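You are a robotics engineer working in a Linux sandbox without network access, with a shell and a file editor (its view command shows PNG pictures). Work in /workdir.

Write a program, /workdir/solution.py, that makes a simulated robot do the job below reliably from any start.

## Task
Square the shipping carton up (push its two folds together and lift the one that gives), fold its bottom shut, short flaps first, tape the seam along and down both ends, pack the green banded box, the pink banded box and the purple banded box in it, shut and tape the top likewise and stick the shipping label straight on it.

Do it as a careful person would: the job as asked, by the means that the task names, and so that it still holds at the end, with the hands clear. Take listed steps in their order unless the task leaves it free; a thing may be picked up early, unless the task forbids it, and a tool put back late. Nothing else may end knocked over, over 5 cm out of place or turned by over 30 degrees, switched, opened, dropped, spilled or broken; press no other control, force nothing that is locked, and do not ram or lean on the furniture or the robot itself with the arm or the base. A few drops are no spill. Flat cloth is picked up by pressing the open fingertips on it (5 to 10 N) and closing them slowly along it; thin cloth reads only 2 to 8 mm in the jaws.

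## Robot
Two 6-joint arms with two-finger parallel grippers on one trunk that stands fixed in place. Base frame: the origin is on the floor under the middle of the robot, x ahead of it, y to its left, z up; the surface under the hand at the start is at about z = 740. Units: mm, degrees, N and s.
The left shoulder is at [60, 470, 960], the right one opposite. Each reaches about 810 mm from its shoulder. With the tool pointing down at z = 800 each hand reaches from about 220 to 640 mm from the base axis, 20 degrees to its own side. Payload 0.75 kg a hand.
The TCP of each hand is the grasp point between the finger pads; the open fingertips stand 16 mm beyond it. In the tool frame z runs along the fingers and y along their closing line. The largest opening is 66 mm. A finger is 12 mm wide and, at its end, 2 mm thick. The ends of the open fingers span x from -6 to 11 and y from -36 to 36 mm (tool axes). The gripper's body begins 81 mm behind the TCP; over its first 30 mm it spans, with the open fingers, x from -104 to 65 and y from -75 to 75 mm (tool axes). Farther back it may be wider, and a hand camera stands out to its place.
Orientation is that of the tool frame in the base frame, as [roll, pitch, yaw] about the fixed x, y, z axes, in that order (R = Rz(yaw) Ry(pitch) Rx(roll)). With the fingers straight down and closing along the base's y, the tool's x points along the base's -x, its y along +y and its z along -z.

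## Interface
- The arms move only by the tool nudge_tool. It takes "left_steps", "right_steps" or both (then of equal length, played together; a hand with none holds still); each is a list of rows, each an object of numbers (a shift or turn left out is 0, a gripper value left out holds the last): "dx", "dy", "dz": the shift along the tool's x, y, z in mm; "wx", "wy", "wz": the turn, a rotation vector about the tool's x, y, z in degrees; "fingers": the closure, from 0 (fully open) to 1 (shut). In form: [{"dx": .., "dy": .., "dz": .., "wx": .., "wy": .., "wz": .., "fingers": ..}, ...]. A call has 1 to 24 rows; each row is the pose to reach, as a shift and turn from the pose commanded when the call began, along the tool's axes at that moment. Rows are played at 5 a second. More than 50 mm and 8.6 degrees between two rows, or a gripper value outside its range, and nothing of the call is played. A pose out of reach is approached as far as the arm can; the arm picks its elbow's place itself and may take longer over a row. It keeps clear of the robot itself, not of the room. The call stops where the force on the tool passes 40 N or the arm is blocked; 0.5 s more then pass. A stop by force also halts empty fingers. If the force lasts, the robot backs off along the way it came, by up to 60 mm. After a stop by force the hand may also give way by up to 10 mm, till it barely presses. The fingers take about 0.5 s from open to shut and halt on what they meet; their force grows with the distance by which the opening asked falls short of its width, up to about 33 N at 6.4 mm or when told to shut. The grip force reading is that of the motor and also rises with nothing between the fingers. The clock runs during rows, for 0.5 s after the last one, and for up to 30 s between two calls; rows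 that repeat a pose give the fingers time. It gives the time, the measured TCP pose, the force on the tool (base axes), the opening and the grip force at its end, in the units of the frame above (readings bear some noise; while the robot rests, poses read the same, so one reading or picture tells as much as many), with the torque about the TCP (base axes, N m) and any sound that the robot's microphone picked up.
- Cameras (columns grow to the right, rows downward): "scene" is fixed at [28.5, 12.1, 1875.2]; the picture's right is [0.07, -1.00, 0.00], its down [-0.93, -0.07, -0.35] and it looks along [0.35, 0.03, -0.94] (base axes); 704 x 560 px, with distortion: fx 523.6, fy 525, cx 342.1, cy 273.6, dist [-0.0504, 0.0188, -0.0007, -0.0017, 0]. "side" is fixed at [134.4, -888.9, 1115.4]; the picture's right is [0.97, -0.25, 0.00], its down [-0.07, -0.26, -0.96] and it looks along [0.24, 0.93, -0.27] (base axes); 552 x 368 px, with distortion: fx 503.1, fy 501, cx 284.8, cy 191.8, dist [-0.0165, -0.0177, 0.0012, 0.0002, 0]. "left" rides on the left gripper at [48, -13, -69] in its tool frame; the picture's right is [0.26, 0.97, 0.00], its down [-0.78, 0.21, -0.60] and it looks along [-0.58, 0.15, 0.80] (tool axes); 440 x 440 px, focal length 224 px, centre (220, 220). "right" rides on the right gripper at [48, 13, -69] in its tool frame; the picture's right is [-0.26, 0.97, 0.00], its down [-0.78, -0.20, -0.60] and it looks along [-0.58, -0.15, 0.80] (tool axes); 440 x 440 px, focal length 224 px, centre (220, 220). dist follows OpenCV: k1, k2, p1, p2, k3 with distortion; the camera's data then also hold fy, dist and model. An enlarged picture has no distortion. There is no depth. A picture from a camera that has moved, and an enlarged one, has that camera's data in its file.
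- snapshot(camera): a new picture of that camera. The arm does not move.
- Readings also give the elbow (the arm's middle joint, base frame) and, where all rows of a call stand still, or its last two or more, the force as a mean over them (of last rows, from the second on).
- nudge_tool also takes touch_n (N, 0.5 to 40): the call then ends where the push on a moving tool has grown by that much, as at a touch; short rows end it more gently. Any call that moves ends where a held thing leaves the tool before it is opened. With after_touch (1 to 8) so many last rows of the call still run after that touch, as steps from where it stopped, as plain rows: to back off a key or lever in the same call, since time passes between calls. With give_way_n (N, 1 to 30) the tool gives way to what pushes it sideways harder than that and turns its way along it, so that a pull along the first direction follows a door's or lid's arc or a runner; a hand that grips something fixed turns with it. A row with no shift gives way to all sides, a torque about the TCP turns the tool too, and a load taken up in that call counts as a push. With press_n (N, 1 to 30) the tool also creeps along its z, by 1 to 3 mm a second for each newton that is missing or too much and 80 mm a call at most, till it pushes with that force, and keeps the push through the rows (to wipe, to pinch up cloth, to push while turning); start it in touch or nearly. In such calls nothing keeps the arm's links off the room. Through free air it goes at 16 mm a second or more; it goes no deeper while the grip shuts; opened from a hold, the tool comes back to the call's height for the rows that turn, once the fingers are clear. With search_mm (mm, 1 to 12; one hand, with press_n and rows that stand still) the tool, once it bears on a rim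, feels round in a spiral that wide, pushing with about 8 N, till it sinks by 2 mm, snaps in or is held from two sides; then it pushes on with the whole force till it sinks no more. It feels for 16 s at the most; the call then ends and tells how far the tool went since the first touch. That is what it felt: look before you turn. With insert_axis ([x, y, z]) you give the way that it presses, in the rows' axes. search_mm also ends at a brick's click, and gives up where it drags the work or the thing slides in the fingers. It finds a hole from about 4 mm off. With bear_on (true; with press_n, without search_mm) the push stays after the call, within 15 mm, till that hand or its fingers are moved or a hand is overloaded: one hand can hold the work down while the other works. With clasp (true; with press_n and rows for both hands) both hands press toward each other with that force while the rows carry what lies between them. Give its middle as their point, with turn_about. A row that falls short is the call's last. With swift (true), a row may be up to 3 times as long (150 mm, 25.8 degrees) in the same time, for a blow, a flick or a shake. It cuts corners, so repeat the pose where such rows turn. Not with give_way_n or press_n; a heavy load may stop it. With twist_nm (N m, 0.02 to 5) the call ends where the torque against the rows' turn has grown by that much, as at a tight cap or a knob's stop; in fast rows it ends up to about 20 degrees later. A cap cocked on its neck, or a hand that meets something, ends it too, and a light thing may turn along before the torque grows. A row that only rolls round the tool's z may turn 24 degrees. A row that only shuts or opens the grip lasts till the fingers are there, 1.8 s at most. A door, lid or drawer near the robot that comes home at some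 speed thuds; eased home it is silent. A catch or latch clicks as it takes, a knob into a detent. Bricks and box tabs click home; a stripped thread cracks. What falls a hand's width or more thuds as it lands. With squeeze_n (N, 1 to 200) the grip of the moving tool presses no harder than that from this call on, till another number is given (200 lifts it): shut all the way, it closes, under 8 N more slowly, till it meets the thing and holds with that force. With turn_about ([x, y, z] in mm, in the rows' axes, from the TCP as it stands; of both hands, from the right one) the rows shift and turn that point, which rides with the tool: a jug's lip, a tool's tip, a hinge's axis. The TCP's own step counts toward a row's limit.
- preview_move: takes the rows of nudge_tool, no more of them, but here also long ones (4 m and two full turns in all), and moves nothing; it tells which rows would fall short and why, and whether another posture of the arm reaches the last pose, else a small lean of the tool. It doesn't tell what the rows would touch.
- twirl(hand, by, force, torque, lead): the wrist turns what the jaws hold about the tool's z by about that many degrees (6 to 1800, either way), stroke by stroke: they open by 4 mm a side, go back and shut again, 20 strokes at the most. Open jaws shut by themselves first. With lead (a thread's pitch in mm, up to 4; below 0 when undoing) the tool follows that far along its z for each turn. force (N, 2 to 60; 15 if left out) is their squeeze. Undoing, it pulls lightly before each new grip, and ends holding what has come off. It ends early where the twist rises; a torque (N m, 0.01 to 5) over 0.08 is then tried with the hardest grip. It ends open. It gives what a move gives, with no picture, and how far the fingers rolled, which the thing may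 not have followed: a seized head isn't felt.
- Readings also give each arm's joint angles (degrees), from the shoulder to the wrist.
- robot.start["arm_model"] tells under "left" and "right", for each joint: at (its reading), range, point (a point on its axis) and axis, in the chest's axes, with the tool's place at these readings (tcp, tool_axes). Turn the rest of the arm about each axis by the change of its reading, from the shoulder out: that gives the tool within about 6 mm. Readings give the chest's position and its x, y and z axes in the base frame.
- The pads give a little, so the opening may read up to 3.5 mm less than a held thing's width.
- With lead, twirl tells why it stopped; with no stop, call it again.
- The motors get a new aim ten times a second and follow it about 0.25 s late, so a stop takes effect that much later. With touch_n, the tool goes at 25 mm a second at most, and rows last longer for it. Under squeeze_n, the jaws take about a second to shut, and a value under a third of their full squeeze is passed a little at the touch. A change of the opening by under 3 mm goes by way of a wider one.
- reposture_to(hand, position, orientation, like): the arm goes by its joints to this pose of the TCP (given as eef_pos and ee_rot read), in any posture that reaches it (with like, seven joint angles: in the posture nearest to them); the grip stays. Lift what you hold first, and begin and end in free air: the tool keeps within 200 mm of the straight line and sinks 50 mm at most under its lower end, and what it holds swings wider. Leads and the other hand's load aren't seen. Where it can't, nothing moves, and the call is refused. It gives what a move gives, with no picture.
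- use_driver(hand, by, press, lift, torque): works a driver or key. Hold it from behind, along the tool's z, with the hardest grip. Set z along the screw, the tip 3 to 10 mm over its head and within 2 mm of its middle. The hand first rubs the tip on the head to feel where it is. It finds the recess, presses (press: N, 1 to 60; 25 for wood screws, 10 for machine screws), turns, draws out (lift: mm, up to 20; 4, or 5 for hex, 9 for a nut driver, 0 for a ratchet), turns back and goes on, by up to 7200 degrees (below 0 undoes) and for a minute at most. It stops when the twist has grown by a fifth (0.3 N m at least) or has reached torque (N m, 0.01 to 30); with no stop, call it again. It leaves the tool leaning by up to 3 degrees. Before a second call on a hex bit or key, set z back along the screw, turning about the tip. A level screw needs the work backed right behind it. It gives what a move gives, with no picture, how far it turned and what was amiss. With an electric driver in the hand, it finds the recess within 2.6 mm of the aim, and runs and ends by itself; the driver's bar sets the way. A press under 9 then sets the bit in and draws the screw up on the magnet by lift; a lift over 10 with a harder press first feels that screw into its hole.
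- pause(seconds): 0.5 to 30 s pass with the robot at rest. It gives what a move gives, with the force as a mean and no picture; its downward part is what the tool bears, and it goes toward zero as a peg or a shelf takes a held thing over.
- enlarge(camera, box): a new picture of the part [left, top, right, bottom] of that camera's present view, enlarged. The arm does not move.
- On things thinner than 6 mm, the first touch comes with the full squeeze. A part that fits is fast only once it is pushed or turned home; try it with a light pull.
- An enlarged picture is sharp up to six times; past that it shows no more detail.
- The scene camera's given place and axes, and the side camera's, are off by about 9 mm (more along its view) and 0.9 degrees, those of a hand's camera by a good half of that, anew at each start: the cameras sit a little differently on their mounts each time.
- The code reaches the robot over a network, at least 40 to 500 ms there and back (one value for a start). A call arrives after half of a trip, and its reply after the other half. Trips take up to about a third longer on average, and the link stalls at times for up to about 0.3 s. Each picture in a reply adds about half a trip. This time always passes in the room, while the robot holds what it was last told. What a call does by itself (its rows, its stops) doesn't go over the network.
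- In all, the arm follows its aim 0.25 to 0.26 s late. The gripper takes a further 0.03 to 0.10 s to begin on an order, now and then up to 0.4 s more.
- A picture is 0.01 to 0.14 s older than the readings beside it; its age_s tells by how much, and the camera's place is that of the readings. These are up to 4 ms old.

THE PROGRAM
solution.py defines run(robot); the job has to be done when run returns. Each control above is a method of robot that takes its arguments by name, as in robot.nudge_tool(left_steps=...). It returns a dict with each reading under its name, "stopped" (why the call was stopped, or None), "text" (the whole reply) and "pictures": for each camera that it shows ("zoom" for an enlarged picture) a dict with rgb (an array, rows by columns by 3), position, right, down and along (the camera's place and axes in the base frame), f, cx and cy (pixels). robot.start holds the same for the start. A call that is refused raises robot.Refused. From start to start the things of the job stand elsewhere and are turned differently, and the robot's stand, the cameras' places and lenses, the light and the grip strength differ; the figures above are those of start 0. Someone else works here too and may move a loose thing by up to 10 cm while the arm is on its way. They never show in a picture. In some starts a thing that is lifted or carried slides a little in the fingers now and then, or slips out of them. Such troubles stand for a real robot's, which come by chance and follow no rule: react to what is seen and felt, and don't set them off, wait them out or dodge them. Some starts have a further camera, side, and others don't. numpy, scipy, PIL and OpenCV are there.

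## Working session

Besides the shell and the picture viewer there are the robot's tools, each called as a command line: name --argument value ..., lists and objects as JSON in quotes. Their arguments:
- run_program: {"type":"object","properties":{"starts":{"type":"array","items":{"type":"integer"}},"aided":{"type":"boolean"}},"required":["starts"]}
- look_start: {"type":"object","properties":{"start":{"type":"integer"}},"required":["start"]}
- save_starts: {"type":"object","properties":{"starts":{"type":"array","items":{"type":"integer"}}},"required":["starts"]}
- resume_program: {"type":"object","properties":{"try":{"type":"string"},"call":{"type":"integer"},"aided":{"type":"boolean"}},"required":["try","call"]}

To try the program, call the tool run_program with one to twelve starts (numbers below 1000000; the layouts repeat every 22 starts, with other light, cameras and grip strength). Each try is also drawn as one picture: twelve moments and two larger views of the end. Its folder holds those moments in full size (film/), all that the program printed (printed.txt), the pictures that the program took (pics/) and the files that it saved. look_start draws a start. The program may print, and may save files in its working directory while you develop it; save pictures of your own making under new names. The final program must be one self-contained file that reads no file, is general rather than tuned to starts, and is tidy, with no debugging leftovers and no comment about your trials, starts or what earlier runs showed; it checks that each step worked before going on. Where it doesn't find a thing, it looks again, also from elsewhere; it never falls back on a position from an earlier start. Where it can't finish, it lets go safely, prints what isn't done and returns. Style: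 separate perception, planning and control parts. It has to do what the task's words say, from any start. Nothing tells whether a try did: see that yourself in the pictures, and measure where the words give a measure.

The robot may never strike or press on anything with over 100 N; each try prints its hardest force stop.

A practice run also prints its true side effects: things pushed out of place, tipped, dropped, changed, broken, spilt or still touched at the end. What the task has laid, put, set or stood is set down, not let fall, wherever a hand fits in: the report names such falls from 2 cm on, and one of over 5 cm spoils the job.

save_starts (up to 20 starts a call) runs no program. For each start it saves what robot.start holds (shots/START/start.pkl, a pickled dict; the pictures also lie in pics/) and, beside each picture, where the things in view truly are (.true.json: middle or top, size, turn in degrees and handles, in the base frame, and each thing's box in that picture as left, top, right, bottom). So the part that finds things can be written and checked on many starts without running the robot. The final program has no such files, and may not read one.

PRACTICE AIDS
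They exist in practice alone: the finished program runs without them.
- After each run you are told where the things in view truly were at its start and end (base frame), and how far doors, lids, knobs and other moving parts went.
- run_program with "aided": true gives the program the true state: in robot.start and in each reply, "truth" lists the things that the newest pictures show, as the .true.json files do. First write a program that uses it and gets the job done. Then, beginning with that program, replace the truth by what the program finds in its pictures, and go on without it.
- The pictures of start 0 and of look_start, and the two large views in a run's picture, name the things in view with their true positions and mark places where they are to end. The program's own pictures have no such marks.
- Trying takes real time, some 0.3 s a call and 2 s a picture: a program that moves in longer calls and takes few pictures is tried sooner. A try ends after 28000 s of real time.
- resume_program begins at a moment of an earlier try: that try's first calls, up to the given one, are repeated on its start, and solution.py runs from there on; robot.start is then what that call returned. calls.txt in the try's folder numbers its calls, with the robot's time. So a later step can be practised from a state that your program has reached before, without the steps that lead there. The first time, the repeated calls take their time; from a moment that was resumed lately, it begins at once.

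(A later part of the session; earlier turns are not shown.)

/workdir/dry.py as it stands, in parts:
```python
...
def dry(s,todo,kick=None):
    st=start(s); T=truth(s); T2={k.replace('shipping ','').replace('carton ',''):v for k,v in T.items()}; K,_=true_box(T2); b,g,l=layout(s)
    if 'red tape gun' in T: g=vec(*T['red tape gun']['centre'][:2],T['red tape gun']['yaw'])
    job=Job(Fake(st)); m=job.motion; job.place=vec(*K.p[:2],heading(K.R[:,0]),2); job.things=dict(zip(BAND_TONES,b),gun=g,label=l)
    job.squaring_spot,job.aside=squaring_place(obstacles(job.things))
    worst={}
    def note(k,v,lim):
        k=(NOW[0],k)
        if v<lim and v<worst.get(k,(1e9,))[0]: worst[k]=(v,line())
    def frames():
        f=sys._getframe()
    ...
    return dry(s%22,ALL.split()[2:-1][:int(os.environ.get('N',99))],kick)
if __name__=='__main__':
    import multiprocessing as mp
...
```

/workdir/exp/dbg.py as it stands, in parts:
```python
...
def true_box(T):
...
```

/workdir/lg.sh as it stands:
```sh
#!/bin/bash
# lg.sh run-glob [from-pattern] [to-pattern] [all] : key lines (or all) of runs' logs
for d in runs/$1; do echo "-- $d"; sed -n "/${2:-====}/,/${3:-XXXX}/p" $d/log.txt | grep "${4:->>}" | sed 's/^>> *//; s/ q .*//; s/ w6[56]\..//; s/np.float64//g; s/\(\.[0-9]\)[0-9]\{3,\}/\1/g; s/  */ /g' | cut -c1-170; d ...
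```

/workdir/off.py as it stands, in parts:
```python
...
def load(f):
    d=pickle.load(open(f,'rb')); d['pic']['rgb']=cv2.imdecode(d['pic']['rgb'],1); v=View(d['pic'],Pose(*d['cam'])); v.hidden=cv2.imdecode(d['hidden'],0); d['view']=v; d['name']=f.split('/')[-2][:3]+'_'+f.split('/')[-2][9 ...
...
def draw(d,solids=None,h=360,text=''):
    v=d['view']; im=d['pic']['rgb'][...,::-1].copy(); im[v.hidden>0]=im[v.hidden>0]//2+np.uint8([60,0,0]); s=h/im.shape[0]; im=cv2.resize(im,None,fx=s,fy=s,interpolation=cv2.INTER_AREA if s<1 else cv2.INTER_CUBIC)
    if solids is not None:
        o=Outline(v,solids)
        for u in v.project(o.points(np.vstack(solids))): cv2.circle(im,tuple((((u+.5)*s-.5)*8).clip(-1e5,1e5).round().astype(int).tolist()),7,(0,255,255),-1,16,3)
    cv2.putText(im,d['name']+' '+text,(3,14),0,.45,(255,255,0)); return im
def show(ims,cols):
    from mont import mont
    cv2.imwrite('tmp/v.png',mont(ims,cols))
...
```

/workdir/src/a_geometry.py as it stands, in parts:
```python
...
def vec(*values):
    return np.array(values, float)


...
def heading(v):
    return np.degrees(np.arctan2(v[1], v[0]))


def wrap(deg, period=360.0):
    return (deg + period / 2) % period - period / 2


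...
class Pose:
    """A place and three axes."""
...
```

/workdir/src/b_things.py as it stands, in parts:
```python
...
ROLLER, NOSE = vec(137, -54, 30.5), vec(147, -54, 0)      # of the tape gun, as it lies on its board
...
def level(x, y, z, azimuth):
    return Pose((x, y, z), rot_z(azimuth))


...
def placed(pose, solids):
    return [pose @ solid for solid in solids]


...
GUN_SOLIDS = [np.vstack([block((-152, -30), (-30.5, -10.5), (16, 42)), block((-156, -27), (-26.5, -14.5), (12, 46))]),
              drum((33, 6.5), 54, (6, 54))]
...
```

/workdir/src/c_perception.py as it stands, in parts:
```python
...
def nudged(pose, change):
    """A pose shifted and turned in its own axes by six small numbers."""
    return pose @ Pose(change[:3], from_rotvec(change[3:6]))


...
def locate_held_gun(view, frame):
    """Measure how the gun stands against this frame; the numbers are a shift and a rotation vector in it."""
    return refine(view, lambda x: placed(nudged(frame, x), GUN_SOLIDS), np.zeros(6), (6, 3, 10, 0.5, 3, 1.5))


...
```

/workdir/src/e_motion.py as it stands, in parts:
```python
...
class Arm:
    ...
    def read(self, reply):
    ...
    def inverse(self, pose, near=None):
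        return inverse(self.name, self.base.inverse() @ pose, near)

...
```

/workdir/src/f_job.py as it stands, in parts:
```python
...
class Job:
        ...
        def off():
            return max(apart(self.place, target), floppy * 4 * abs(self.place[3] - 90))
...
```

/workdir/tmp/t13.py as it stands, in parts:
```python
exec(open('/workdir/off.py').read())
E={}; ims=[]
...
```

```bash
cd /workdir && ./lg.sh '073_start84' '==== seal2' 'SETBACK' '.' | tail -75 | cut -c1-150; grep -n "class Face" -B45 -A50 src/d_planning.py
```

```text
 #468 t954 r tip 488 -97 1061 err 8.3 -5.5 -0.2 r1.4 F 5 1 13 w22.0
 !! ['heard: rip']
 #469 t955 r tip 488 -97 1060 err 8.9 -6.1 0.9 r1.6 F 5 1 12 w22.0
 #470 t956 r tip 474 -88 1060 err 13.1 -17.9 -18.3 r6.5 F 16 6 -3 w22.1
 #471 t958 r tip 467 -69 1060 err 16.1 -20.4 -20.5 r7.2 F -5 -10 -6 w22.9
 !! ['heard: rip']
 #472 t959 r tip 453 -60 1060 err 18.0 -21.8 -18.2 r7.9 F 19 6 -5 w23.6
tape 0 -55 out 1 [-50.2 16.5 -21. ] 23.6 r
 #473 t961 r tip 447 -70 1074 err 2.7 -5.1 -1.2 r1.1 F 7 7 -7 w22.3
 !! ['heard: rip']
 #474 t964 r tip 491 -92 1074 err 3.9 -3.3 0.5 r0.3 F -12 -6 -7 w22.3
 #475 t965 r tip 491 -92 1074 err 5.0 -4.3 0.0 r1.0 F 11 8 -5 w22.2
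 #476 t966 r tip 491 -92 1074 err 0.8 -0.6 0.5 r0.1 F 10 8 -4 w22.3
 #477 t968 r tip 497 -82 1059 err 7.2 -3.9 1.8 r1.0 F -4 -6 7 w21.8
 #478 t969 r tip 476 -86 1061 err -1.5 -2.6 -0.1 r0.2 F 7 3 4 w21.8
 !! ['heard: rip']
 #479 t971 r tip 465 -72 1061 err -0.6 -4.9 0.8 r1.5 F 7 3 7 w21.8
 !! ['heard: rip']
 #480 t972 r tip 453 -61 1061 err -0.2 -4.8 1.0 r1.6 F 9 5 8 w21.8
 !! ['heard: rip']
tape 0 -55 out 1 [-7.3 5.4 0. ] 21.8 rrrrr
#481 true [350. -37.3 806.3] az 147.1 up [ 0 0 100] th 90 baB=90 frB=90 leB=90 baT=90 frT=90 leT=90 riT=90
GUN on0_-55 c -9.4 h -16.2 roller 0.5 est -7.6 -7.9 -4.8 yaw -311 tilt 86
 #482 t978 l tip 359 29 906 err 1.7 -0.3 5.7 r0.9 F -8 7 1 w0.1
 #483 t980 l tip 359 29 881 err 1.9 2.0 -0.2 r1.3 F 1 0 20 w0.1
 #484 t981 r tip 453 -61 1061 err -1.3 -4.9 0.7 r1.4 F 1 -1 2 w21.8
 #485 t983 r tip 432 -46 1062 err -1.8 -2.0 0.7 r1.1 F 9 6 5 w21.8
 !! ['heard: rip']
 #486 t984 r tip 409 -34 1063 err -2.3 -3.5 0.6 r0.9 F 9 6 6 w21.8
 !! ['heard: rip']
 #487 t986 r tip 389 -19 1064 err -1.0 -5.1 0.7 r0.9 F 4 2 1 w21.8
 !! ['heard: rip']
tape 0 0 out 1 [-3.8 6.2 0.7] 21.8 rrr
#488 true [350. -37.1 806.2] az 147.2 up [ 0 0 100] th 90 frB=90 leB=90 baT=90 frT=90 leT=90 riT=90
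GUN on0_0 c -8.1 h -17.0 roller 4.8 est -7.0 -8.0 -4.6 yaw -246 tilt 85
 #489 t987 r tip 389 -19 1064 err -1.4 -4.8 0.8 r1.0 F -2 -1 1 w21.8
 #490 t989 r tip 368 -4 1066 err -2.9 -4.3 0.1 r1.3 F -3 -8 -3 w21.9
 #491 t991 r tip 347 12 1066 err 4.8 -1.3 -1.2 r1.5 F -1 -8 6 w21.9
 !! ['heard: rip']
 #492 t993 r tip 321 19 1066 err 1.6 -3.3 -1.1 r0.9 F 5 8 3 w21.9
tape 0 56 out 2 [-4.1 3.7 -0.8] 21.9 r
 #493 t994 r tip 321 19 1080 err -0.2 -0.4 0.4 r0.6 F 1 2 -11 w21.8
 #494 t998 r tip 389 -20 1078 err 1.6 -0.9 0.9 r0.6 F -7 -10 -8 w21.9
 #495 t999 r tip 389 -20 1078 err 0.7 -1.0 -0.8 r0.3 F -7 -8 -8 w21.8
 #496 t1001 r tip 389 -19 1063 err 3.2 -2.0 0.2 r0.8 F 5 5 16 w21.9
 #497 t1003 r tip 367 -5 1064 err -2.6 -4.2 -1.4 r1.3 F 4 5 5 w21.9
 #498 t1005 r tip 349 16 1065 err -1.7 -2.6 -22.0 r3.2 F -3 -10 -2 w21.9
 #499 t1007 r tip 330 33 1065 err -1.6 -2.2 -21.6 r3.0 F -2 -11 -2 w21.8
tape 0 56 out 0 [ 0.9 11.3 -20.2] 21.8 r
#500 true [350. -37.1 806.2] az 147.2 up [ 0 0 100] th 90 frB=90 leB=90 baT=90 frT=90 leT=90 riT=90
GUN on0_56 c -8.7 h -56.6 roller 60.7 est -18.6 -23.6 -10.7 yaw -253 tilt 60
 #501 t1008 r tip 330 33 1065 err -0.2 -2.3 -21.5 r3.1 F -3 -10 -6 w21.8
 #502 t1010 r tip 308 47 1044 err 3.4 -2.1 -9.7 r1.9 F 3 2 8 w21.8
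 #503 t1012 r tip 282 55 1044 err 3.9 -2.0 -13.7 r2.1 F 0 -12 -1 w21.8
 !! ['heard: snap']
 #504 t1013 r tip 261 70 1043 err 0.9 -1.4 -14.8 r1.9 F 0 -12 0 w21.8
tape 0 112 out -20 [ -1.8 5.7 -14. ] 21.8 s
 #505 t1016 r tip 258 66 1078 err 0.0 0.2 -0.6 r0.7 F 1 2 -11 w21.8
 #506 t1019 r tip 326 27 1080 err 1.6 0.3 1.8 r0.8 F 5 15 -2 w21.8
 #507 t1020 r tip 326 27 1080 err 1.4 0.4 2.1 r0.8 F 5 14 -2 w21.8
 #508 t1021 r tip 326 27 1080 err 0.6 0.1 1.3 r0.1 F 4 14 -2 w21.8
 #509 t1023 r tip 329 32 1065 err 2.4 -4.3 -28.2 r3.4 F 1 2 1 w21.8
 #510 t1025 r tip 311 52 1038 err 3.2 -6.9 -16.1 r4.1 F 1 -8 8 w21.9
 #511 t1027 r tip 289 66 1037 err 6.9 -5.5 -16.2 r4.2 F 1 -12 4 w21.9
 #512 t1029 r tip 266 77 1037 err 5.8 -3.1 -16.0 r3.9 F 0 -12 4 w21.8
tape 0 112 out -27 [-15.9 6.9 -13.3] 21.8 s
 #513 t1031 r tip 261 70 1078 err -1.2 0.6 -2.7 r0.8 F 2 2 -11 w21.8
 #514 t1035 r tip 321 19 1080 err -1.1 0.8 1.2 r0.3 F 4 15 -3 w21.7
 #515 t1037 r tip 325 26 1065 err 1.2 -6.4 -30.2 r4.1 F 0 2 3 w21.7
 #516 t1040 r tip 305 43 1036 err -3.7 -4.5 -24.5 r3.5 F 0 0 7 w22.0
 #517 t1041 r tip 284 58 1036 err -2.3 -4.2 -29.1 r3.8 F -2 -16 0 w22.1
 #518 t1043 r tip 262 72 1035 err -6.7 -2.8 -31.2 r4.6 F 0 -12 -4 w21.8
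tape 0 112 out -28 [ 13.3 16.6 -30.4] 21.8 s
 #519 t1045 r tip 255 62 1078 err -0.8 -0.2 -1.8 r0.6 F 0 3 -10 w21.8
SETBACK the tape does not take
258-    return on_far_flap(pose, angle, force, gap), on_near_flap(pose, angle, force, gap)
259-
260-
261-def on_left_flap(pose, angle, force=0.0, gap=0.0, roll=0.0, width=66.0, side_force=0.0):
262-    """One finger of the open left hand on the short flap; rolled, the other finger draws the near long flap in."""
263-    reach = np.interp(angle, (30, 90), (46, 36))
264-    stop = touch(pose, *flap_spot(X, angle, reach, 42, gap), aim(180, 30, -roll), force, width)
265-    return Stop(stop.pose, stop.fingers, stop.push - pose.R @ Y * side_force, stop.at)
266-
267-
268-def on_right_flap(pose, angle, force=0.0, gap=0.0):
269-    return touch(pose, *flap_spot(-X, angle, 46, 25, gap), aim(0, 30), force)
270-
271-
272-# -- Taping
273-GUN_GRIP = Pose((-45, -20.5, 26), aim(0, 58, 180))      # the TCP in the gun's frame
274-GUN_WEIGHT, GUN_CENTRE = 2.6, vec(20, -12, 29)
275-ON_END, ON_TOP = HALF_LENGTH + CARD + ROLLER_RADIUS, LID + ROLLER_RADIUS     # where the roller's axle runs
276-
277-
278-def gun_frame(place):
279-    return level(place[0], place[1], BOARDS, place[2])
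280-
281-
282-def raising_gun(gun, grip, clear=0.0):
283-    """TCP poses that stand the lying gun up on its nose, and one in the air from which it reaches the carton."""
284-    gun = gun.turned(rot_z(min(0, 10 - heading(gun.R[:, 0]))), gun.p)       # keeps the wrist from going straight
285-    gun = gun.shifted(X * max(0, 392 - gun.p[0]))                           # and the hand off the robot's plate
286-    nose, azimuth = gun @ NOSE, heading(gun.R[:, 0])
287-
288-    def held(pitch, yaw, at):
289-        R = rot_z(yaw) @ rot_y(pitch)
290-        return Pose(at - R @ NOSE, R) @ grip
291-    pivot = [held(60 * t, azimuth - (azimuth + 15) * t * t, nose + X * (470 - nose[0]) * t + Z * clear * min(1, 3 * t))
292-             for t in np.linspace(0, 1, 7)]
293-    return pivot, held(70, -60, vec(460, nose[1] + 10, BOARDS + 64))
294-
295-
296-def rolling(pose, grip, x, z, lean, y=0.0):
297-    """The gun over the carton's seam with its roller at (x, z), the handle leaning back by `lean`."""
298-    forward_axis = -(sin(lean) * X + cos(lean) * Z)
299-    R = np.c_[forward_axis, np.cross(Y, forward_axis), Y]
300-    return Stop(pose @ Pose(vec(x, y, z) - R @ ROLLER, R) @ grip, at=grip.inverse() @ ROLLER)
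301-
302-
303:class Face:
304-    """The tape's track on the first end wall (side -1), the lid (0) or the last end wall (1).
305-
306-    The gun stands as square to it as the table and the robot's plate allow, lest it pry the fingers open.
307-    """
308-
309-    def __init__(self, pose, grip, side):
310-        self.pose, self.grip, self.side = pose, grip, side
311-        self.normal = pose.R @ (X * side if side else Z)
312-        self.forces = (5.5, 6.3, 7.0) if side else (10.0, 12.0, 14.0)       # the tape takes from about 4 N on
313-        self.aside, self.swerve = 0.0, 0.0      # where the roller is wanted, and how far the pressing arm misses that
314-
315-    def roller(self, along, out=0.0, force=0.0, under_way=False):
316-        """The roller at a height on a wall or at a length on the lid, `out` from where the face should be."""
317-        push = -self.normal * force + self.pose.R @ X * force * 0.08 * (under_way and not self.side)     # against its drag
318-        y = self.aside - self.swerve * (force > 0)
319-        if self.side:
320-            lean = -62.0 if self.side < 0 else np.interp(self.pose.p[2] + along, (815, 865), (68, 81))
321-            stop = rolling(self.pose, self.grip, self.side * ON_END, along, lean, y)
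322-        else:
323-            stop = rolling(self.pose, self.grip, along, ON_TOP, np.interp(along, (-55, 112), (-3, 18)), y)
324-        return Stop(stop.pose.shifted(self.normal * out), None, push, stop.at)
325-
326-    def steer(self, error):
327-        """Take note of how far the pressing roller is from where it was sent."""
328-        self.swerve = np.clip(error @ self.pose.R @ Y, -12, 12)
329-
330-
331-def viewing_ends(pose):
332-    """Each hand's camera facing an end of the carton."""
333-    return {"left": pose @ tip_at((175, 0, 75), aim(180, 60)), "right": pose @ tip_at((-165, 20, 75), aim(-20, 60))}
334-
335-
336-def astride_seam(pose, height, force=0.0):
337-    """The open left hand with one finger on each long flap."""
338-    return Stop(pose @ tip_at((30, 0, LID + 2 + height), aim(180, 55)), 0, -Z * force)
339-
340-
341-def beside_seam(pose, height, force=0.0):
342-    return Stop(pose @ tip_at((30, -58, LID + 3 + height), aim(115, 40)), 1, -Z * force)
343-
344-
345-# -- Packing
346-BOX_WEIGHT = 2.0
347-BOX_GRIP = Pose((14, 0, 100), aim(0, 74))       # the TCP in a box's frame
348-OVER_THE_TABLE = vec(380, 340, 1080)            # the TCP between the boxes and the carton, with a box above the flaps
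349-SLOTS = {"green": -1, "pink": 1, "purple": 0}   # along the carton: the two outer boxes go in first
350-
351-
352-def box_frame(place):
353-    """A box's frame, with x the way along it that points away from the left shoulder."""
```

```bash
cd /workdir && cat src/e_motion.py; grep "#417" runs/073_start82/log.txt | cut -c1-600; sed -n '417,419p' runs/073_start82/calls.txt | cut -c1-400
```

```text
# ---------------------------------------------------------------------------
# Control: moving the arms
# ---------------------------------------------------------------------------
STIFFNESS = vec(68.0, 265.0, 260.0, 40.0, 60.0, 10.4)     # N m a radian, from the waist to the wrist


class Arm:
    """One arm: where it is told to be, where it is, and what its joints' offsets and friction are."""

    def __init__(self, name, reply):
        self.name = name
        self.base = Pose()                                          # how the arm's foot stands off its stated place
        self.offset = np.zeros(6)                                   # true angles less read angles
        self.drag = np.c_[np.zeros(6), [0.15, 0.55, 0.45, 0.25, 0.3, 0.25]]   # droop and friction band
        self.drag_cov = np.tile(np.diag([0.3, 0.03]), (6, 1, 1))
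        self.way = np.zeros(6)
        self.load, self.load_at = 0.0, np.zeros(3)                  # weight held (N), and where (tool frame)
        self.read(reply)
        self.resync()

    def read(self, reply):
        rpy = reply[self.name + "_ee_rot"]
        self.reading = Pose(reply[self.name + "_eef_pos"], rot_z(rpy[2]) @ rot_y(rpy[1]) @ rot_x(rpy[0]))
        angles = np.delete(np.array(reply[self.name + "_joint angles"], float), 2)
        finer = inverse(self.name, self.reading, angles)
        self.angles = finer if finer is not None and np.abs(finer - angles).max() < 0.5 else angles
        self.force = np.array(reply[self.name + "_ft_force"], float)
        self.width = reply[self.name + "_gripper_width"]

    def resync(self):
        self.command, self.aim, self.goal_angles = self.reading, Stop(self.pose), self.angles + self.offset

    def correct(self, base, offset):
        self.base, self.offset, self.goal_angles = base, offset, self.goal_angles + offset - self.offset
        self.aim = Stop(self.forward(self.goal_angles), self.aim.fingers, self.aim.push, self.aim.at)

    def forward(self, angles):
        return self.base @ forward(self.name, angles)

    def inverse(self, pose, near=None):
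        return inverse(self.name, self.base.inverse() @ pose, near)

    def margin(self, pose):
        """How far (degrees) the joints stay within their ranges at a pose."""
        angles = self.inverse(pose)
        return joint_margin(None if angles is None else angles - self.offset)

    def swing(self, start, end):
        """The most that a joint turns between two poses."""
        first = self.inverse(start)
        last = None if first is None else self.inverse(end, first)
        return 0.0 if last is None else np.abs(last - first).max()

    @property
    def goal(self):
        return self.aim.pose

    @property
    def pose(self):
        return self.forward(self.angles + self.offset)

    @property
    def tip(self):
        return self.pose @ vec(0, 0, TIP)

    @property
    def stretched(self):
        return self.angles[2] < 62

    @property
    def error(self):
        """From where the working point was sent to where it is."""
        return self.pose @ self.aim.at - self.goal @ self.aim.at

    def commands(self, stops, free):
        """For each stop the (goal angles, way, give, command angles); the command makes up for offsets and friction too."""
        out, way = [], self.way.copy()
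        last = self.angles + self.offset if free else self.goal_angles
        near = self.goal_angles
        for stop in stops:
            pose = stop.pose
            near = self.inverse(pose, near)
            if joint_margin(None if near is None else near - self.offset) < 1.0:
                raise Trouble("the %s arm cannot reach %s" % (self.name, np.round(pose.p)))
            moves = np.abs(near - last) > 0.06
            way = np.where(moves, np.sign(near - last), way)
            last = np.where(moves, near, last)
            torque = (stop.push @ jacobian(self.name, near, pose @ stop.at)
                      + self.load * Z @ jacobian(self.name, near, pose @ self.load_at))
            give = np.degrees(torque / 1000 / STIFFNESS)
            out.append((near, way, give, near - self.offset - self.drag[:, 0] + way * self.drag[:, 1] + give))
        return out

    def learn(self, before, error):
        """After a move through free air, refine the droop and friction of the joints that moved or should have."""
        driven = np.maximum(np.abs(self.angles - before), np.abs(self.goal_angles - self.offset - before)) > 0.15
        for j in np.flatnonzero(driven & (np.abs(error) < 2.5)):
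            H = vec(1, -self.way[j])
            P = self.drag_cov[j] + np.diag([0.02, 0.0005])
            gain = P @ H / (H @ P @ H + 0.03)
            self.drag[j] += gain * (error[j] - H @ self.drag[j])
            self.drag_cov[j] = P - np.outer(gain, H @ P)
        self.drag[:, 1] = np.clip(self.drag[:, 1], 0.0, 1.0)


class Motion:
    """Plays paths of true poses. A waypoint is a Pose or a Stop."""

    ROWS = 24

    def __init__(self, robot):
        self.robot = robot
        self.reply, self.sounds = robot.start, []
        self.arms = {h: Arm(h, robot.start) for h in HANDS}
        self.left, self.right = self.arms["left"], self.arms["right"]

    def take(self, reply):
        self.reply = reply
        self.sounds += [word.strip() for line in reply["text"].splitlines() if line.startswith("heard:")
                        for word in line[6:].split(",")]
        for arm in self.arms.values():
            arm.read(reply)
            if reply.get("stopped"):
                arm.resync()
        return reply

    def spread(self, paths, step, turn):
        """Cut the waypoints of one or both hands into rows that are played together."""
        rows = {h: [] for h in paths}
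        at = {h: self.arms[h].aim for h in paths}
        for points in zip(*paths.values()):
            points = {h: w if isinstance(w, Stop) else Stop(w) for h, w in zip(paths, points)}
            gaps = np.array([at[h].pose.gap(w.pose) + (np.linalg.norm(w.push - at[h].push),
                                                       self.arms[h].swing(at[h].pose, w.pose)) for h, w in points.items()])
            n = max(1, int(np.ceil((gaps / (step, turn, 2.0, 14.0)).max() - 1e-6)))
            for h, stop in points.items():
                rows[h] += [at[h].toward(stop, (k + 1) / n) for k in range(n)]
                at[h] = stop
        return rows

    def move(self, left=None, right=None, step=30.0, turn=6.0, free=True):
        """Follow the waypoints; `free` tells that nothing is touched.

        The joints' friction alone can set off a force stop, the more so in a stretched arm, so the rest of the way is
        tried again after one.
        """
        paths = {h: w if isinstance(w, list) else [w] for h, w in zip(HANDS, (left, right)) if w is not None}
        idle = {h: arm.aim for h, arm in self.arms.items() if h not in paths}
        rest = self.follow(self.spread(paths, step, turn), free)
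        for _ in range(3 if any(arm.stretched for arm in self.arms.values()) else 1):
            if rest:
                count = len(next(iter(rest.values())))
                rest.update({h: [stop] * count for h, stop in idle.items()})
                rest = self.follow(self.spread(rest, min(step, 12), turn), False)
        if rest:
            raise Trouble("the robot %s" % self.reply["stopped"])

    def follow(self, rows, free):
        """Play rows in as many calls as it takes; gives the rows that a stop left over."""
        for h in rows:
            self.arms[h].commands(rows[h], free)            # raises before anything moves if one is out of reach
        for first in range(0, len(next(iter(rows.values()))), self.ROWS):
            if not self.play({h: r[first:first + self.ROWS] for h, r in rows.items()}, free):
                row = re.search(r"row (\d+)", self.reply["stopped"])
                return {h: r[first:first + self.ROWS][int(row[1]) - 1 if row else -1:] + r[first + self.ROWS:]
                        for h, r in rows.items()}
        return None

    def together(self, pairs, **options):
        """Move both hands along (left, right) pairs of waypoints."""
        self.move([pair[0] for pair in pairs], [pair[1] for pair in pairs], **options)

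    def play(self, rows, free):
        plans, steps = {}, {}
        for h, hand_rows in rows.items():
            arm = self.arms[h]
            plans[h] = arm.commands(hand_rows, free)
            steps[h + "_steps"], previous = [], arm.command
            for (*_, angles), stop in zip(plans[h], hand_rows):
                target = forward(h, angles)
                excess = max(np.array(previous.gap(target)) / (49.0, 8.4))
                previous = previous.toward(target, 1 / excess) if excess > 1 else target
                change = arm.command.inverse() @ previous
                row = dict(zip(("dx", "dy", "dz", "wx", "wy", "wz"), map(float, np.r_[change.p, to_rotvec(change.R)])))
                if stop.fingers is not None:
                    row["fingers"] = float(stop.fingers)
                steps[h + "_steps"].append(row)
            plans[h] = plans[h][-1] + (previous, arm.angles)
        reply = self.take(self.robot.nudge_tool(**steps))
        if "left the tool" in (reply["stopped"] or "") and (self.left.load or self.right.load):
            raise Trouble("it slipped out of the fingers")
        if reply["stopped"]:
            return False
        for h, (goal_angles, way, give, angles, command, before) in plans.items():
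            arm = self.arms[h]
            arm.aim, arm.goal_angles, arm.way, arm.command = rows[h][-1], goal_angles, way, command
            if h + " hand out of reach" in reply["text"]:
                arm.resync()
            elif free:
                arm.learn(before, arm.angles - angles + give)
        return True

    def sweep(self, hand, pose, count=8):
        """Waypoints on which the joints go evenly to a pose."""
        arm = self.arms[hand]
        start, end = arm.goal_angles, arm.inverse(pose)
        if end is None:
            raise Trouble("the %s arm cannot reach %s" % (hand, np.round(pose.p)))
        return [arm.forward(start + (end - start) * (k + 1) / count) for k in range(count)]

    def settle(self, hands, within=1.2, tries=3):
        """In free air, correct the hands till their working points are that close to where they were sent."""
        for _ in range(tries):
            off = {h: [self.arms[h].aim] * 2 for h in hands if np.linalg.norm(self.arms[h].error) > within}
            if not off:
                return
            self.move(**off)

    def bear(self, tries=6, **stops):
        """Press on the surfaces at these stops; tells for each hand the shift from where its surface was expected."""
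        shifts = {h: np.zeros(3) for h in stops}
        for _ in range(tries):
            self.move(**{h: stop.shifted(shifts[h]) for h, stop in stops.items()}, step=6, free=False)
            sinking = []
            for h, stop in stops.items():
                way = unit(stop.push)
                sinking.append(way @ self.arms[h].error)
                shifts[h] += way * sinking[-1]
            if np.abs(sinking).max() < 0.7:
                break
        return shifts

    def grip(self, hand, fingers):
        """Move only the fingers; tells the opening."""
        self.take(self.robot.nudge_tool(**{hand + "_steps": [{"fingers": float(fingers)}] * 3}))
        return self.arms[hand].width

    def wait(self, seconds):
        self.take(self.robot.pause(seconds=seconds))

    def travel(self, fingers=None, **targets):
        """Take one or both hands through free air to these poses or stops, by their joints."""
        stops = {h: w if isinstance(w, Stop) else Stop(w, fingers) for h, w in targets.items()}
        self.move(**{h: [Stop(pose, stop.fingers) for pose in self.sweep(h, stop.pose)] for h, stop in stops.items()},
                  step=45, turn=8)


class Eyes:
    """Takes pictures and places their cameras truly."""

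    def __init__(self, motion):
        self.motion = motion
        pictures = motion.robot.start["pictures"]
        self.whole = View(pictures["scene"], camera_pose(pictures["scene"]))
        self.scene_error = np.zeros(6)
        self.mounts = {h: motion.arms[h].reading.inverse() @ camera_pose(pictures[h]) for h in HANDS}

    def arm_solids(self, hand):
        arm = self.motion.arms[hand]
        elbow, wrist, R = arm_points(hand, arm.angles + arm.offset)
        joints = (SHOULDER[hand], elbow, wrist, wrist + 90 * R[:, 2])
        knuckle = np.vstack([np.eye(3) * 55, np.eye(3) * -55, block(*[(-32, 32)] * 3)])
        return placed(arm.pose, hand_solids(arm.width)) + [np.vstack([a + knuckle, b + knuckle])
                                                           for a, b in zip(joints, joints[1:])]

    def scene(self, point, radius):
        """The scene camera's enlarged view of what lies within `radius` of a point."""
        middle = self.whole.project(np.array(point, float))
        half = radius * self.whole.focal / self.whole.depth(np.array(point, float))
        size = self.whole.hidden.shape[::-1]
        box = np.r_[np.clip(middle - half, 0, size), np.clip(middle + half, 0, size)]
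        picture = self.motion.robot.enlarge(camera="scene", box=[int(v) for v in box])["pictures"]["zoom"]
        view = View(picture, nudged(camera_pose(picture), self.scene_error))
        view.hide(self.arm_solids("left") + self.arm_solids("right"), 4)
        return view

    def hand(self, hand):
        arm = self.motion.arms[hand]
        view = View(self.motion.robot.snapshot(camera=hand)["pictures"][hand], arm.pose @ self.mounts[hand])
        view.hide(placed(arm.pose, hand_solids(arm.width)[:2]), 8)
        return view
  #417 t826 r tip 632 -169 874 err 6.3 -6.0 -19.2 r2.0 F -21 -3 2 w21.9 q 8 67 44 81 77 -38
>>   !! #417 ['heard: rip', 'stopped in row 3 (right hand): the force on the tool passed its limit at 40 N (the readings are from after the stop); the commanded pose is now the measured one']
417 826.4 s nudge_tool
418 829.0 s nudge_tool
419 830.1 s nudge_tool
```

```bash
cd /workdir; for r in 073_start84:458 073_start80:209 073_start80:215 073_start82:540 073_start66:523 073_start85:469; do d=${r%:*}; n=${r#*:}; echo "-- $r"; grep -E "^  #($((n-2))|$((n-1))|$n|$((n+1))|$((n+2))|$((n+3))|$((n+4))|$((n+5))|$((n+6))|$((n+7))|$((n+8))|$((n+9))) t[0-9]* r" runs/$d/log.txt | sed 's/ w2.*//'; done; echo normal;  ./lg.sh '073_start85' '==== seal ' 'tape 0' '#.* r tip' | tail -18
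```

```text
-- 073_start84:458
  #457 t928 r tip 635 -193 872 err 0.6 1.1 -0.4 r0.5 F -21 -3 1
  #458 t929 r tip 622 -185 872 err 0.5 1.9 -14.4 r1.7 F -18 -3 1
  #459 t931 r tip 622 -185 872 err -0.5 2.3 -4.9 r0.6 F 14 0 -12
  #460 t932 r tip 621 -183 872 err 0.5 1.0 -2.5 r0.3 F 24 0 -13
  #461 t934 r tip 620 -184 887 err -2.6 1.0 -4.6 r1.3 F 26 1 -13
  #462 t936 r tip 622 -180 902 err -2.1 0.5 -5.4 r1.1 F 5 -3 -13
  #463 t938 r tip 622 -180 917 err -2.6 0.8 -4.9 r1.4 F 7 -2 -12
  #465 t943 r tip 597 -168 994 err 3.7 -5.8 -3.4 r0.5 F 21 4 -7
  #466 t949 r tip 532 -125 1039 err 7.4 -6.7 1.4 r1.2 F 16 6 -4
  #467 t952 r tip 488 -97 1069 err 5.1 -4.4 1.4 r1.4 F 15 9 -2
-- 073_start80:209
  #208 t483 r tip 113 174 997 err -0.0 0.6 1.0 r0.4 F 5 -23 -3
  #209 t485 r tip 125 165 997 err -2.1 4.6 -20.2 r1.5 F 4 -18 -3
  #210 t487 r tip 125 165 997 err 3.1 2.3 7.6 r0.5 F -11 30 -8
  #211 t488 r tip 126 164 997 err 2.3 2.8 7.9 r0.6 F -10 29 -9
  #212 t490 r tip 126 164 975 err 2.8 1.5 11.7 r0.9 F -4 2 0
  #213 t493 r tip 124 162 956 err 3.9 0.6 11.8 r1.1 F -4 6 -1
  #215 t495 r tip 180 125 1140 err -68.8 49.4 -183.0 r40.4 F 5 -17 -2
  #216 t501 r tip 169 132 1115 err -9.3 3.9 10.7 r1.1 F -2 4 -9
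  #217 t503 r tip 194 115 1174 err -10.1 3.1 12.1 r1.7 F 0 3 -9
  #218 t506 r tip 451 -71 1178 err -0.7 -0.0 16.8 r1.2 F -10 -7 -12
-- 073_start80:215
  #213 t493 r tip 124 162 956 err 3.9 0.6 11.8 r1.1 F -4 6 -1
  #215 t495 r tip 180 125 1140 err -68.8 49.4 -183.0 r40.4 F 5 -17 -2
  #216 t501 r tip 169 132 1115 err -9.3 3.9 10.7 r1.1 F -2 4 -9
  #217 t503 r tip 194 115 1174 err -10.1 3.1 12.1 r1.7 F 0 3 -9
  #218 t506 r tip 451 -71 1178 err -0.7 -0.0 16.8 r1.2 F -10 -7 -12
  #221 t515 r tip 554 -194 1171 err -0.1 3.0 8.3 r1.0 F -14 -4 -12
  #222 t520 r tip 403 -257 925 err -0.8 7.0 8.0 r1.8 F 17 6 -5
  #223 t521 r tip 397 -259 918 err -2.0 1.2 4.6 r0.6 F 3 1 1
  #224 t522 r tip 397 -259 918 err -0.5 0.3 2.3 r0.6 F 1 0 0
-- 073_start82:540
  #538 t1057 r tip 646 -164 870 err 2.2 0.9 7.9 r0.8 F 3 0 -2
  #539 t1058 r tip 646 -164 870 err 0.5 1.0 2.4 r0.3 F -23 -3 1
  #540 t1059 r tip 633 -156 870 err 0.0 -3.0 -23.0 r2.2 F -12 -3 -1
  #541 t1062 r tip 633 -156 870 err -2.3 -0.9 -1.3 r0.9 F 18 -2 -12
  #542 t1062 r tip 633 -156 870 err -1.7 -1.0 -1.0 r1.0 F 16 -2 -12
  #543 t1064 r tip 635 -152 885 err -1.2 -0.4 2.1 r1.2 F 21 -1 -12
  #544 t1066 r tip 634 -153 900 err -3.0 0.4 0.8 r1.7 F 30 1 -14
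  #545 t1068 r tip 635 -152 915 err -3.1 -0.6 0.7 r1.5 F 13 -2 -13
  #547 t1074 r tip 609 -141 990 err -3.0 0.0 3.4 r0.5 F 21 4 -7
  #548 t1079 r tip 542 -99 1036 err -5.2 -2.5 5.2 r0.7 F 16 7 -5
  #549 t1083 r tip 500 -73 1065 err -4.9 -4.2 3.6 r0.5 F 14 8 -4
-- 073_start66:523
  #521 t1108 r tip 134 157 909 err -2.5 -1.0 2.9 r1.7 F -10 24 -9
  #523 t1111 r tip 185 116 1091 err -64.0 48.5 -185.4 r35.5 F 5 -17 0
  #524 t1117 r tip 179 122 1074 err -5.9 0.8 8.9 r0.8 F -3 17 -4
  #525 t1118 r tip 185 116 1091 err -5.6 0.6 7.3 r0.7 F -1 12 -7
  #526 t1121 r tip 443 -80 1095 err -2.5 -0.6 19.6 r1.6 F -10 -7 -9
  #529 t1130 r tip 543 -206 1089 err -0.8 0.0 9.2 r1.2 F -12 -2 -8
  #530 t1136 r tip 412 -239 930 err -1.2 6.0 4.0 r1.5 F 17 8 -4
  #531 t1137 r tip 407 -241 924 err -0.2 1.0 2.7 r0.6 F 14 6 -4
  #532 t1142 r tip 382 -279 764 err -8.2 2.2 5.3 r1.8 F 1 0 1
-- 073_start85:469
  #467 t979 r tip 141 156 910 err -4.2 -1.0 1.4 r2.0 F -11 24 -9
  #469 t982 r tip 193 116 1092 err -64.2 44.7 -187.2 r35.3 F 5 -19 -1
  #470 t987 r tip 186 121 1075 err -5.3 0.3 1.6 r0.8 F -1 14 -6
  #471 t988 r tip 193 116 1092 err -6.1 0.6 5.1 r0.8 F -2 19 -1
  #472 t991 r tip 452 -71 1096 err -3.4 0.7 9.3 r1.2 F -10 -7 -8
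  #475 t1000 r tip 554 -194 1089 err -0.9 1.5 3.7 r0.9 F -13 -3 -8
  #476 t1006 r tip 403 -249 925 err -1.8 7.2 4.4 r1.7 F 18 7 -5
  #477 t1007 r tip 397 -251 919 err -0.3 2.2 1.2 r0.8 F 17 7 -6
  #478 t1012 r tip 391 -286 753 err -7.8 3.1 6.0 r1.9 F 0 -1 6
normal
 #154 t405 r tip 631 -183 951 err -2.1 3.1 2.4 r0.8 F -11 -2 -2 w21.8
 #155 t406 r tip 631 -183 951 err -1.3 2.0 -1.5 r0.6 F 16 1 -5 w21.8
 #156 t407 r tip 631 -183 951 err -0.5 0.3 0.5 r0.2 F -8 0 -7 w21.8
 #158 t408 r tip 631 -183 951 err -0.1 0.3 1.6 r0.4 F 1 1 -5 w21.8
 #160 t410 r tip 631 -183 951 err -0.0 0.2 1.9 r0.4 F 2 0 -5 w21.8
 #161 t411 r tip 619 -175 951 err -1.6 0.1 -8.2 r0.9 F 29 0 -9 w21.8
 #162 t412 r tip 617 -174 951 err -0.4 -1.5 -8.1 r1.0 F 28 -1 -10 w21.8
 #163 t414 r tip 618 -172 966 err -0.9 -0.7 -10.3 r0.6 F 8 -3 -13 w21.8
 #164 t416 r tip 618 -171 981 err -0.9 -0.5 -9.6 r0.6 F 12 -2 -13 w21.8
 #165 t418 r tip 618 -171 996 err -1.2 -0.2 -11.1 r0.7 F 9 -2 -12 w21.8
 #167 t424 r tip 594 -160 1070 err 2.6 -1.0 -8.5 r1.0 F 24 5 -3 w21.8
 #168 t429 r tip 527 -118 1116 err 8.7 -10.6 -1.0 r1.4 F 15 3 -2 w21.8
 #169 t433 r tip 488 -93 1144 err 1.8 -1.2 -1.5 r0.6 F 16 10 0 w21.8
 #170 t434 r tip 488 -93 1136 err -0.3 -3.5 -1.6 r1.2 F 11 6 10 w21.8
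 #171 t435 r tip 488 -93 1133 err -1.0 -4.2 0.6 r1.2 F 11 6 10 w21.8
 #172 t437 r tip 476 -81 1133 err -0.9 -5.2 0.6 r1.3 F 6 3 9 w21.8
 #173 t438 r tip 463 -71 1133 err -0.1 -5.3 0.5 r1.1 F 10 5 10 w21.8
 #174 t440 r tip 449 -63 1133 err -0.4 -4.9 0.7 r1.1 F 9 5 10 w21.8
```

```bash
cd /workdir && cat off.py; grep -h "GUN" runs/073_start80/log.txt | cut -c8-; ls tmp/*.py | tail -30 | tr '\n' ' '; grep -h ">> tape" runs/07[23]*/log.txt | awk '{print $3, $6}' | sort -n -k1,1 -k2,2 | uniq -c | awk '{printf "%s:%s(%s) ", $2,$3,$1}'; grep -n "GUN_SOLIDS\|ROLLER\|NOSE" src/b_things.py -A3 | head -40
```

```text
# offline access to the views saved by runs
import glob,os,sys
os.chdir('/workdir')
exec(''.join(open(f).read() for f in sorted(glob.glob('/workdir/src/[a-y]_*.py')))+open('/workdir/exp/dbg.py').read())
log=print
def load(f):
    d=pickle.load(open(f,'rb')); d['pic']['rgb']=cv2.imdecode(d['pic']['rgb'],1); v=View(d['pic'],Pose(*d['cam'])); v.hidden=cv2.imdecode(d['hidden'],0); d['view']=v; d['name']=f.split('/')[-2][:3]+'_'+f.split('/')[-2][9:]+'#'+f[-7:-4]; return d
def views(pat,stage=None,kind=None):
    D=[load(f) for f in sorted(glob.glob('runs/%s/view_*.pkl'%pat))]
    return [d for d in D if (not stage or d['stage'] in stage.split()) and (not kind or d['kind']==kind)]
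def draw(d,solids=None,h=360,text=''):
    v=d['view']; im=d['pic']['rgb'][...,::-1].copy(); im[v.hidden>0]=im[v.hidden>0]//2+np.uint8([60,0,0]); s=h/im.shape[0]; im=cv2.resize(im,None,fx=s,fy=s,interpolation=cv2.INTER_AREA if s<1 else cv2.INTER_CUBIC)
    if solids is not None:
        o=Outline(v,solids)
        for u in v.project(o.points(np.vstack(solids))): cv2.circle(im,tuple((((u+.5)*s-.5)*8).clip(-1e5,1e5).round().astype(int).tolist()),7,(0,255,255),-1,16,3)
    cv2.putText(im,d['name']+' '+text,(3,14),0,.45,(255,255,0)); return im
def show(ims,cols):
    from mont import mont
    cv2.imwrite('tmp/v.png',mont(ims,cols))
def shots_of(pat):
    D=views(pat,'calibrate'); sc=[d for d in D if d['kind']=='scene'][-1]; H=[d for d in D if d['kind']=='hand']
    return sc,H,[HandShot(d['args'][0],d['view'],d['arms'][d['args'][0]][0],Pose(*d['mounts'][d['args'][0]])) for d in H]
air-1 c 1.5 h 8.0 roller -7.9 est -2.3 -2.0 -1.3 yaw -4 tilt 92
on-1_58 c 1.4 h 3.4 roller -1.4 est -6.8 -8.4 -1.0 yaw 0 tilt 93
on0_-55 c 6.6 h 7.2 roller 5.7 est -4.4 -5.2 -0.1 yaw -10 tilt 90
on0_0 c 11.0 h 10.9 roller 11.1 est -2.1 -2.7 0.4 yaw -176 tilt 90
on0_56 c 9.9 h 9.7 roller 10.2 est -2.6 -3.3 -0.2 yaw -182 tilt 90
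on0_112 c 11.0 h 9.9 roller 12.6 est -2.9 -2.9 -1.8 yaw -182 tilt 90
air1 c 14.2 h 13.6 roller 14.9 est -1.4 -1.3 -0.6 yaw -180 tilt 91
on1_8 c 0.4 h -4.5 roller 7.4 est -0.8 -1.8 1.1 yaw -182 tilt 92
air-1 c 3.0 h 12.8 roller -11.2 est 0.4 -0.4 2.9 yaw -7 tilt 92
on-1_58 c 10.7 h 17.3 roller 1.1 est -7.2 -8.6 -2.3 yaw -5 tilt 94
on0_-55 c 11.5 h 16.4 roller 4.4 est -4.9 -5.9 -0.2 yaw -66 tilt 93
on0_0 c 11.9 h 16.5 roller 5.2 est -3.5 -4.9 2.0 yaw -148 tilt 93
on0_56 c 7.0 h 5.9 roller 8.6 est -9.8 -11.0 -4.8 yaw -181 tilt 90
on0_112 c 8.0 h 7.7 roller 8.4 est -7.0 -7.7 -2.0 yaw -181 tilt 89
air1 c 10.5 h 10.1 roller 11.0 est -2.7 -2.9 -0.8 yaw -180 tilt 90
on1_8 c 8.3 h 4.9 roller 13.3 est -6.7 -7.2 -4.6 yaw -182 tilt 92
tmp/e.py tmp/e1.py tmp/ed70.py tmp/ed71.py tmp/ed72.py tmp/ed73.py tmp/g1.py tmp/g2.py tmp/gs.py tmp/head.py tmp/k1.py tmp/k2.py tmp/last.py tmp/mid.py tmp/ortho.py tmp/p.py tmp/t1.py tmp/t10.py tmp/t11.py tmp/t12.py tmp/t13.py tmp/t2.py tmp/t3.py tmp/t4.py tmp/t5.py tmp/t6.py tmp/t7.py tmp/t8.py tmp/t9.py tmp/tail.py -1:-10(1) -1:-9(1) -1:-7(1) -1:-6(3) -1:-5(2) -1:-4(9) -1:-3(4) -1:-2(5) -1:-1(3) -1:-0(2) -1:0(1) -1:1(1) -1:4(1) -1:6(1) 0:-95(1) 0:-64(1) 0:-28(1) 0:-27(1) 0:-23(1) 0:-20(1) 0:-15(1) 0:-11(1) 0:-3(8) 0:-2(15) 0:-1(42) 0:-0(14) 0:0(21) 0:1(21) 0:2(8) 0:7(1) 0:8(3) 1:-11(1) 1:-8(1) 1:-6(1) 1:-4(4) 1:-3(3) 1:-2(8) 1:-1(4) 1:-0(2) 1:0(1) 1:1(3) 1:3(1) 1:4(1) 1:5(1) 1:6(1) 18:ROLLER, NOSE = vec(137, -54, 30.5), vec(147, -54, 0)      # of the tape gun, as it lies on its board
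19:ROLLER_RADIUS = 13.0
20-TITLES = {"green": "green banded box", "pink": "pink banded box", "purple": "purple banded box",
21-          "gun": "tape gun", "label": "label"}
22-
--
84:GUN_SOLIDS = [np.vstack([block((-152, -30), (-30.5, -10.5), (16, 42)), block((-156, -27), (-26.5, -14.5), (12, 46))]),
85-              drum((33, 6.5), 54, (6, 54))]
86-BOX_TOP = [block((-half, half), (-BOX[1] / 2, BOX[1] / 2), (BOX[2],)) for half in (BOX[0] / 2, BAND)]
87-LABEL_FACE = [block((-LABEL[0] / 2, LABEL[0] / 2), (-LABEL[1] / 2, LABEL[1] / 2), (0,))]
```

```bash
cd /workdir && cat > tmp/t14.py <<'E'
exec(open('/workdir/off.py').read())
log=lambda *a:None
def samples(pat):
  for f in sorted(glob.glob('runs/%s/gun_*.pkl'%pat)):
    what,Gp,GR,Pp,PR=pickle.load(open(f,'rb'))
    if not what.startswith('air') or what=='air0': continue
    d=load(f.replace('gun_','view_')); G=Pose(Gp,GR); P=Pose(Pp,PR)
    if 'red tape gun' not in d['T']: continue
    K,_=true_box(d['T']); K=level(*K.p, heading(P.R[:, 0]) + wrap(heading(K.R[:, 0]) - heading(P.R[:, 0]), 180)).inverse()
    g=d['T']['red tape gun']; c,h=K@vec(*g['centre']),K@vec(*g['handles'][0])
    e=[(P.inverse()@(G@p))[1] for p in (vec(0,0,29),vec(-93,-20,29),vec(137,-54,29))]
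    dc,dh=c[1]-e[0],h[1]-e[1]
    yield d,what,G,dc,dh
if __name__=='__main__':
  S=list(samples('07[23]*')); out=[]; ims=[]
  for d,what,G,dc,dh in S:
    s=locate_held_gun(d['view'],G); N=nudged(Pose(),s.numbers)
    m=[(N@p-p)[2] for p in (vec(0,0,29),vec(-93,-20,29),ROLLER)]
    out.append((dc,np.degrees((dc-dh)/93),dc+1.45*(dc-dh),m[0],np.degrees((m[0]-m[1])/93),m[2],s.fitting))
    if s.fitting<.65 and len(ims)<6: ims.append(draw(d,placed(nudged(G,s.numbers),GUN_SOLIDS),420,'%.2f'%s.fitting))
  o=np.array(out); w=np.array([s[1] for s in S])
  for k in ('air-1','air1'):
    x=o[(w==k)&(o[:,6]>.5)]; print(k,len(x),(w==k).sum())
    for i,n in enumerate(('centre','rot','roller')): print('  ',n,'true sd %.1f mean %.1f; resid mean %.1f sd %.1f max %.1f'%(x[:,i].std(),x[:,i].mean(),(x[:,i]-x[:,i+3]).mean(),(x[:,i]-x[:,i+3]).std(),np.abs(x[:,i]-x[:,i+3]).max()))
  show(ims,3)
E
python3 tmp/t14.py
```

```text
air-1 32 34
   centre true sd 3.7 mean 4.7; resid mean 2.7 sd 2.9 max 9.9
   rot true sd 1.8 mean -0.0; resid mean 0.1 sd 0.6 max 1.7
   roller true sd 5.3 mean 4.7; resid mean 3.1 sd 2.8 max 9.1
air1 30 31
   centre true sd 3.8 mean 1.1; resid mean -0.5 sd 2.1 max 4.7
   rot true sd 0.9 mean 0.8; resid mean 0.4 sd 0.5 max 1.7
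   roller true sd 4.1 mean 3.1; resid mean 0.4 sd 1.9 max 5.2
```

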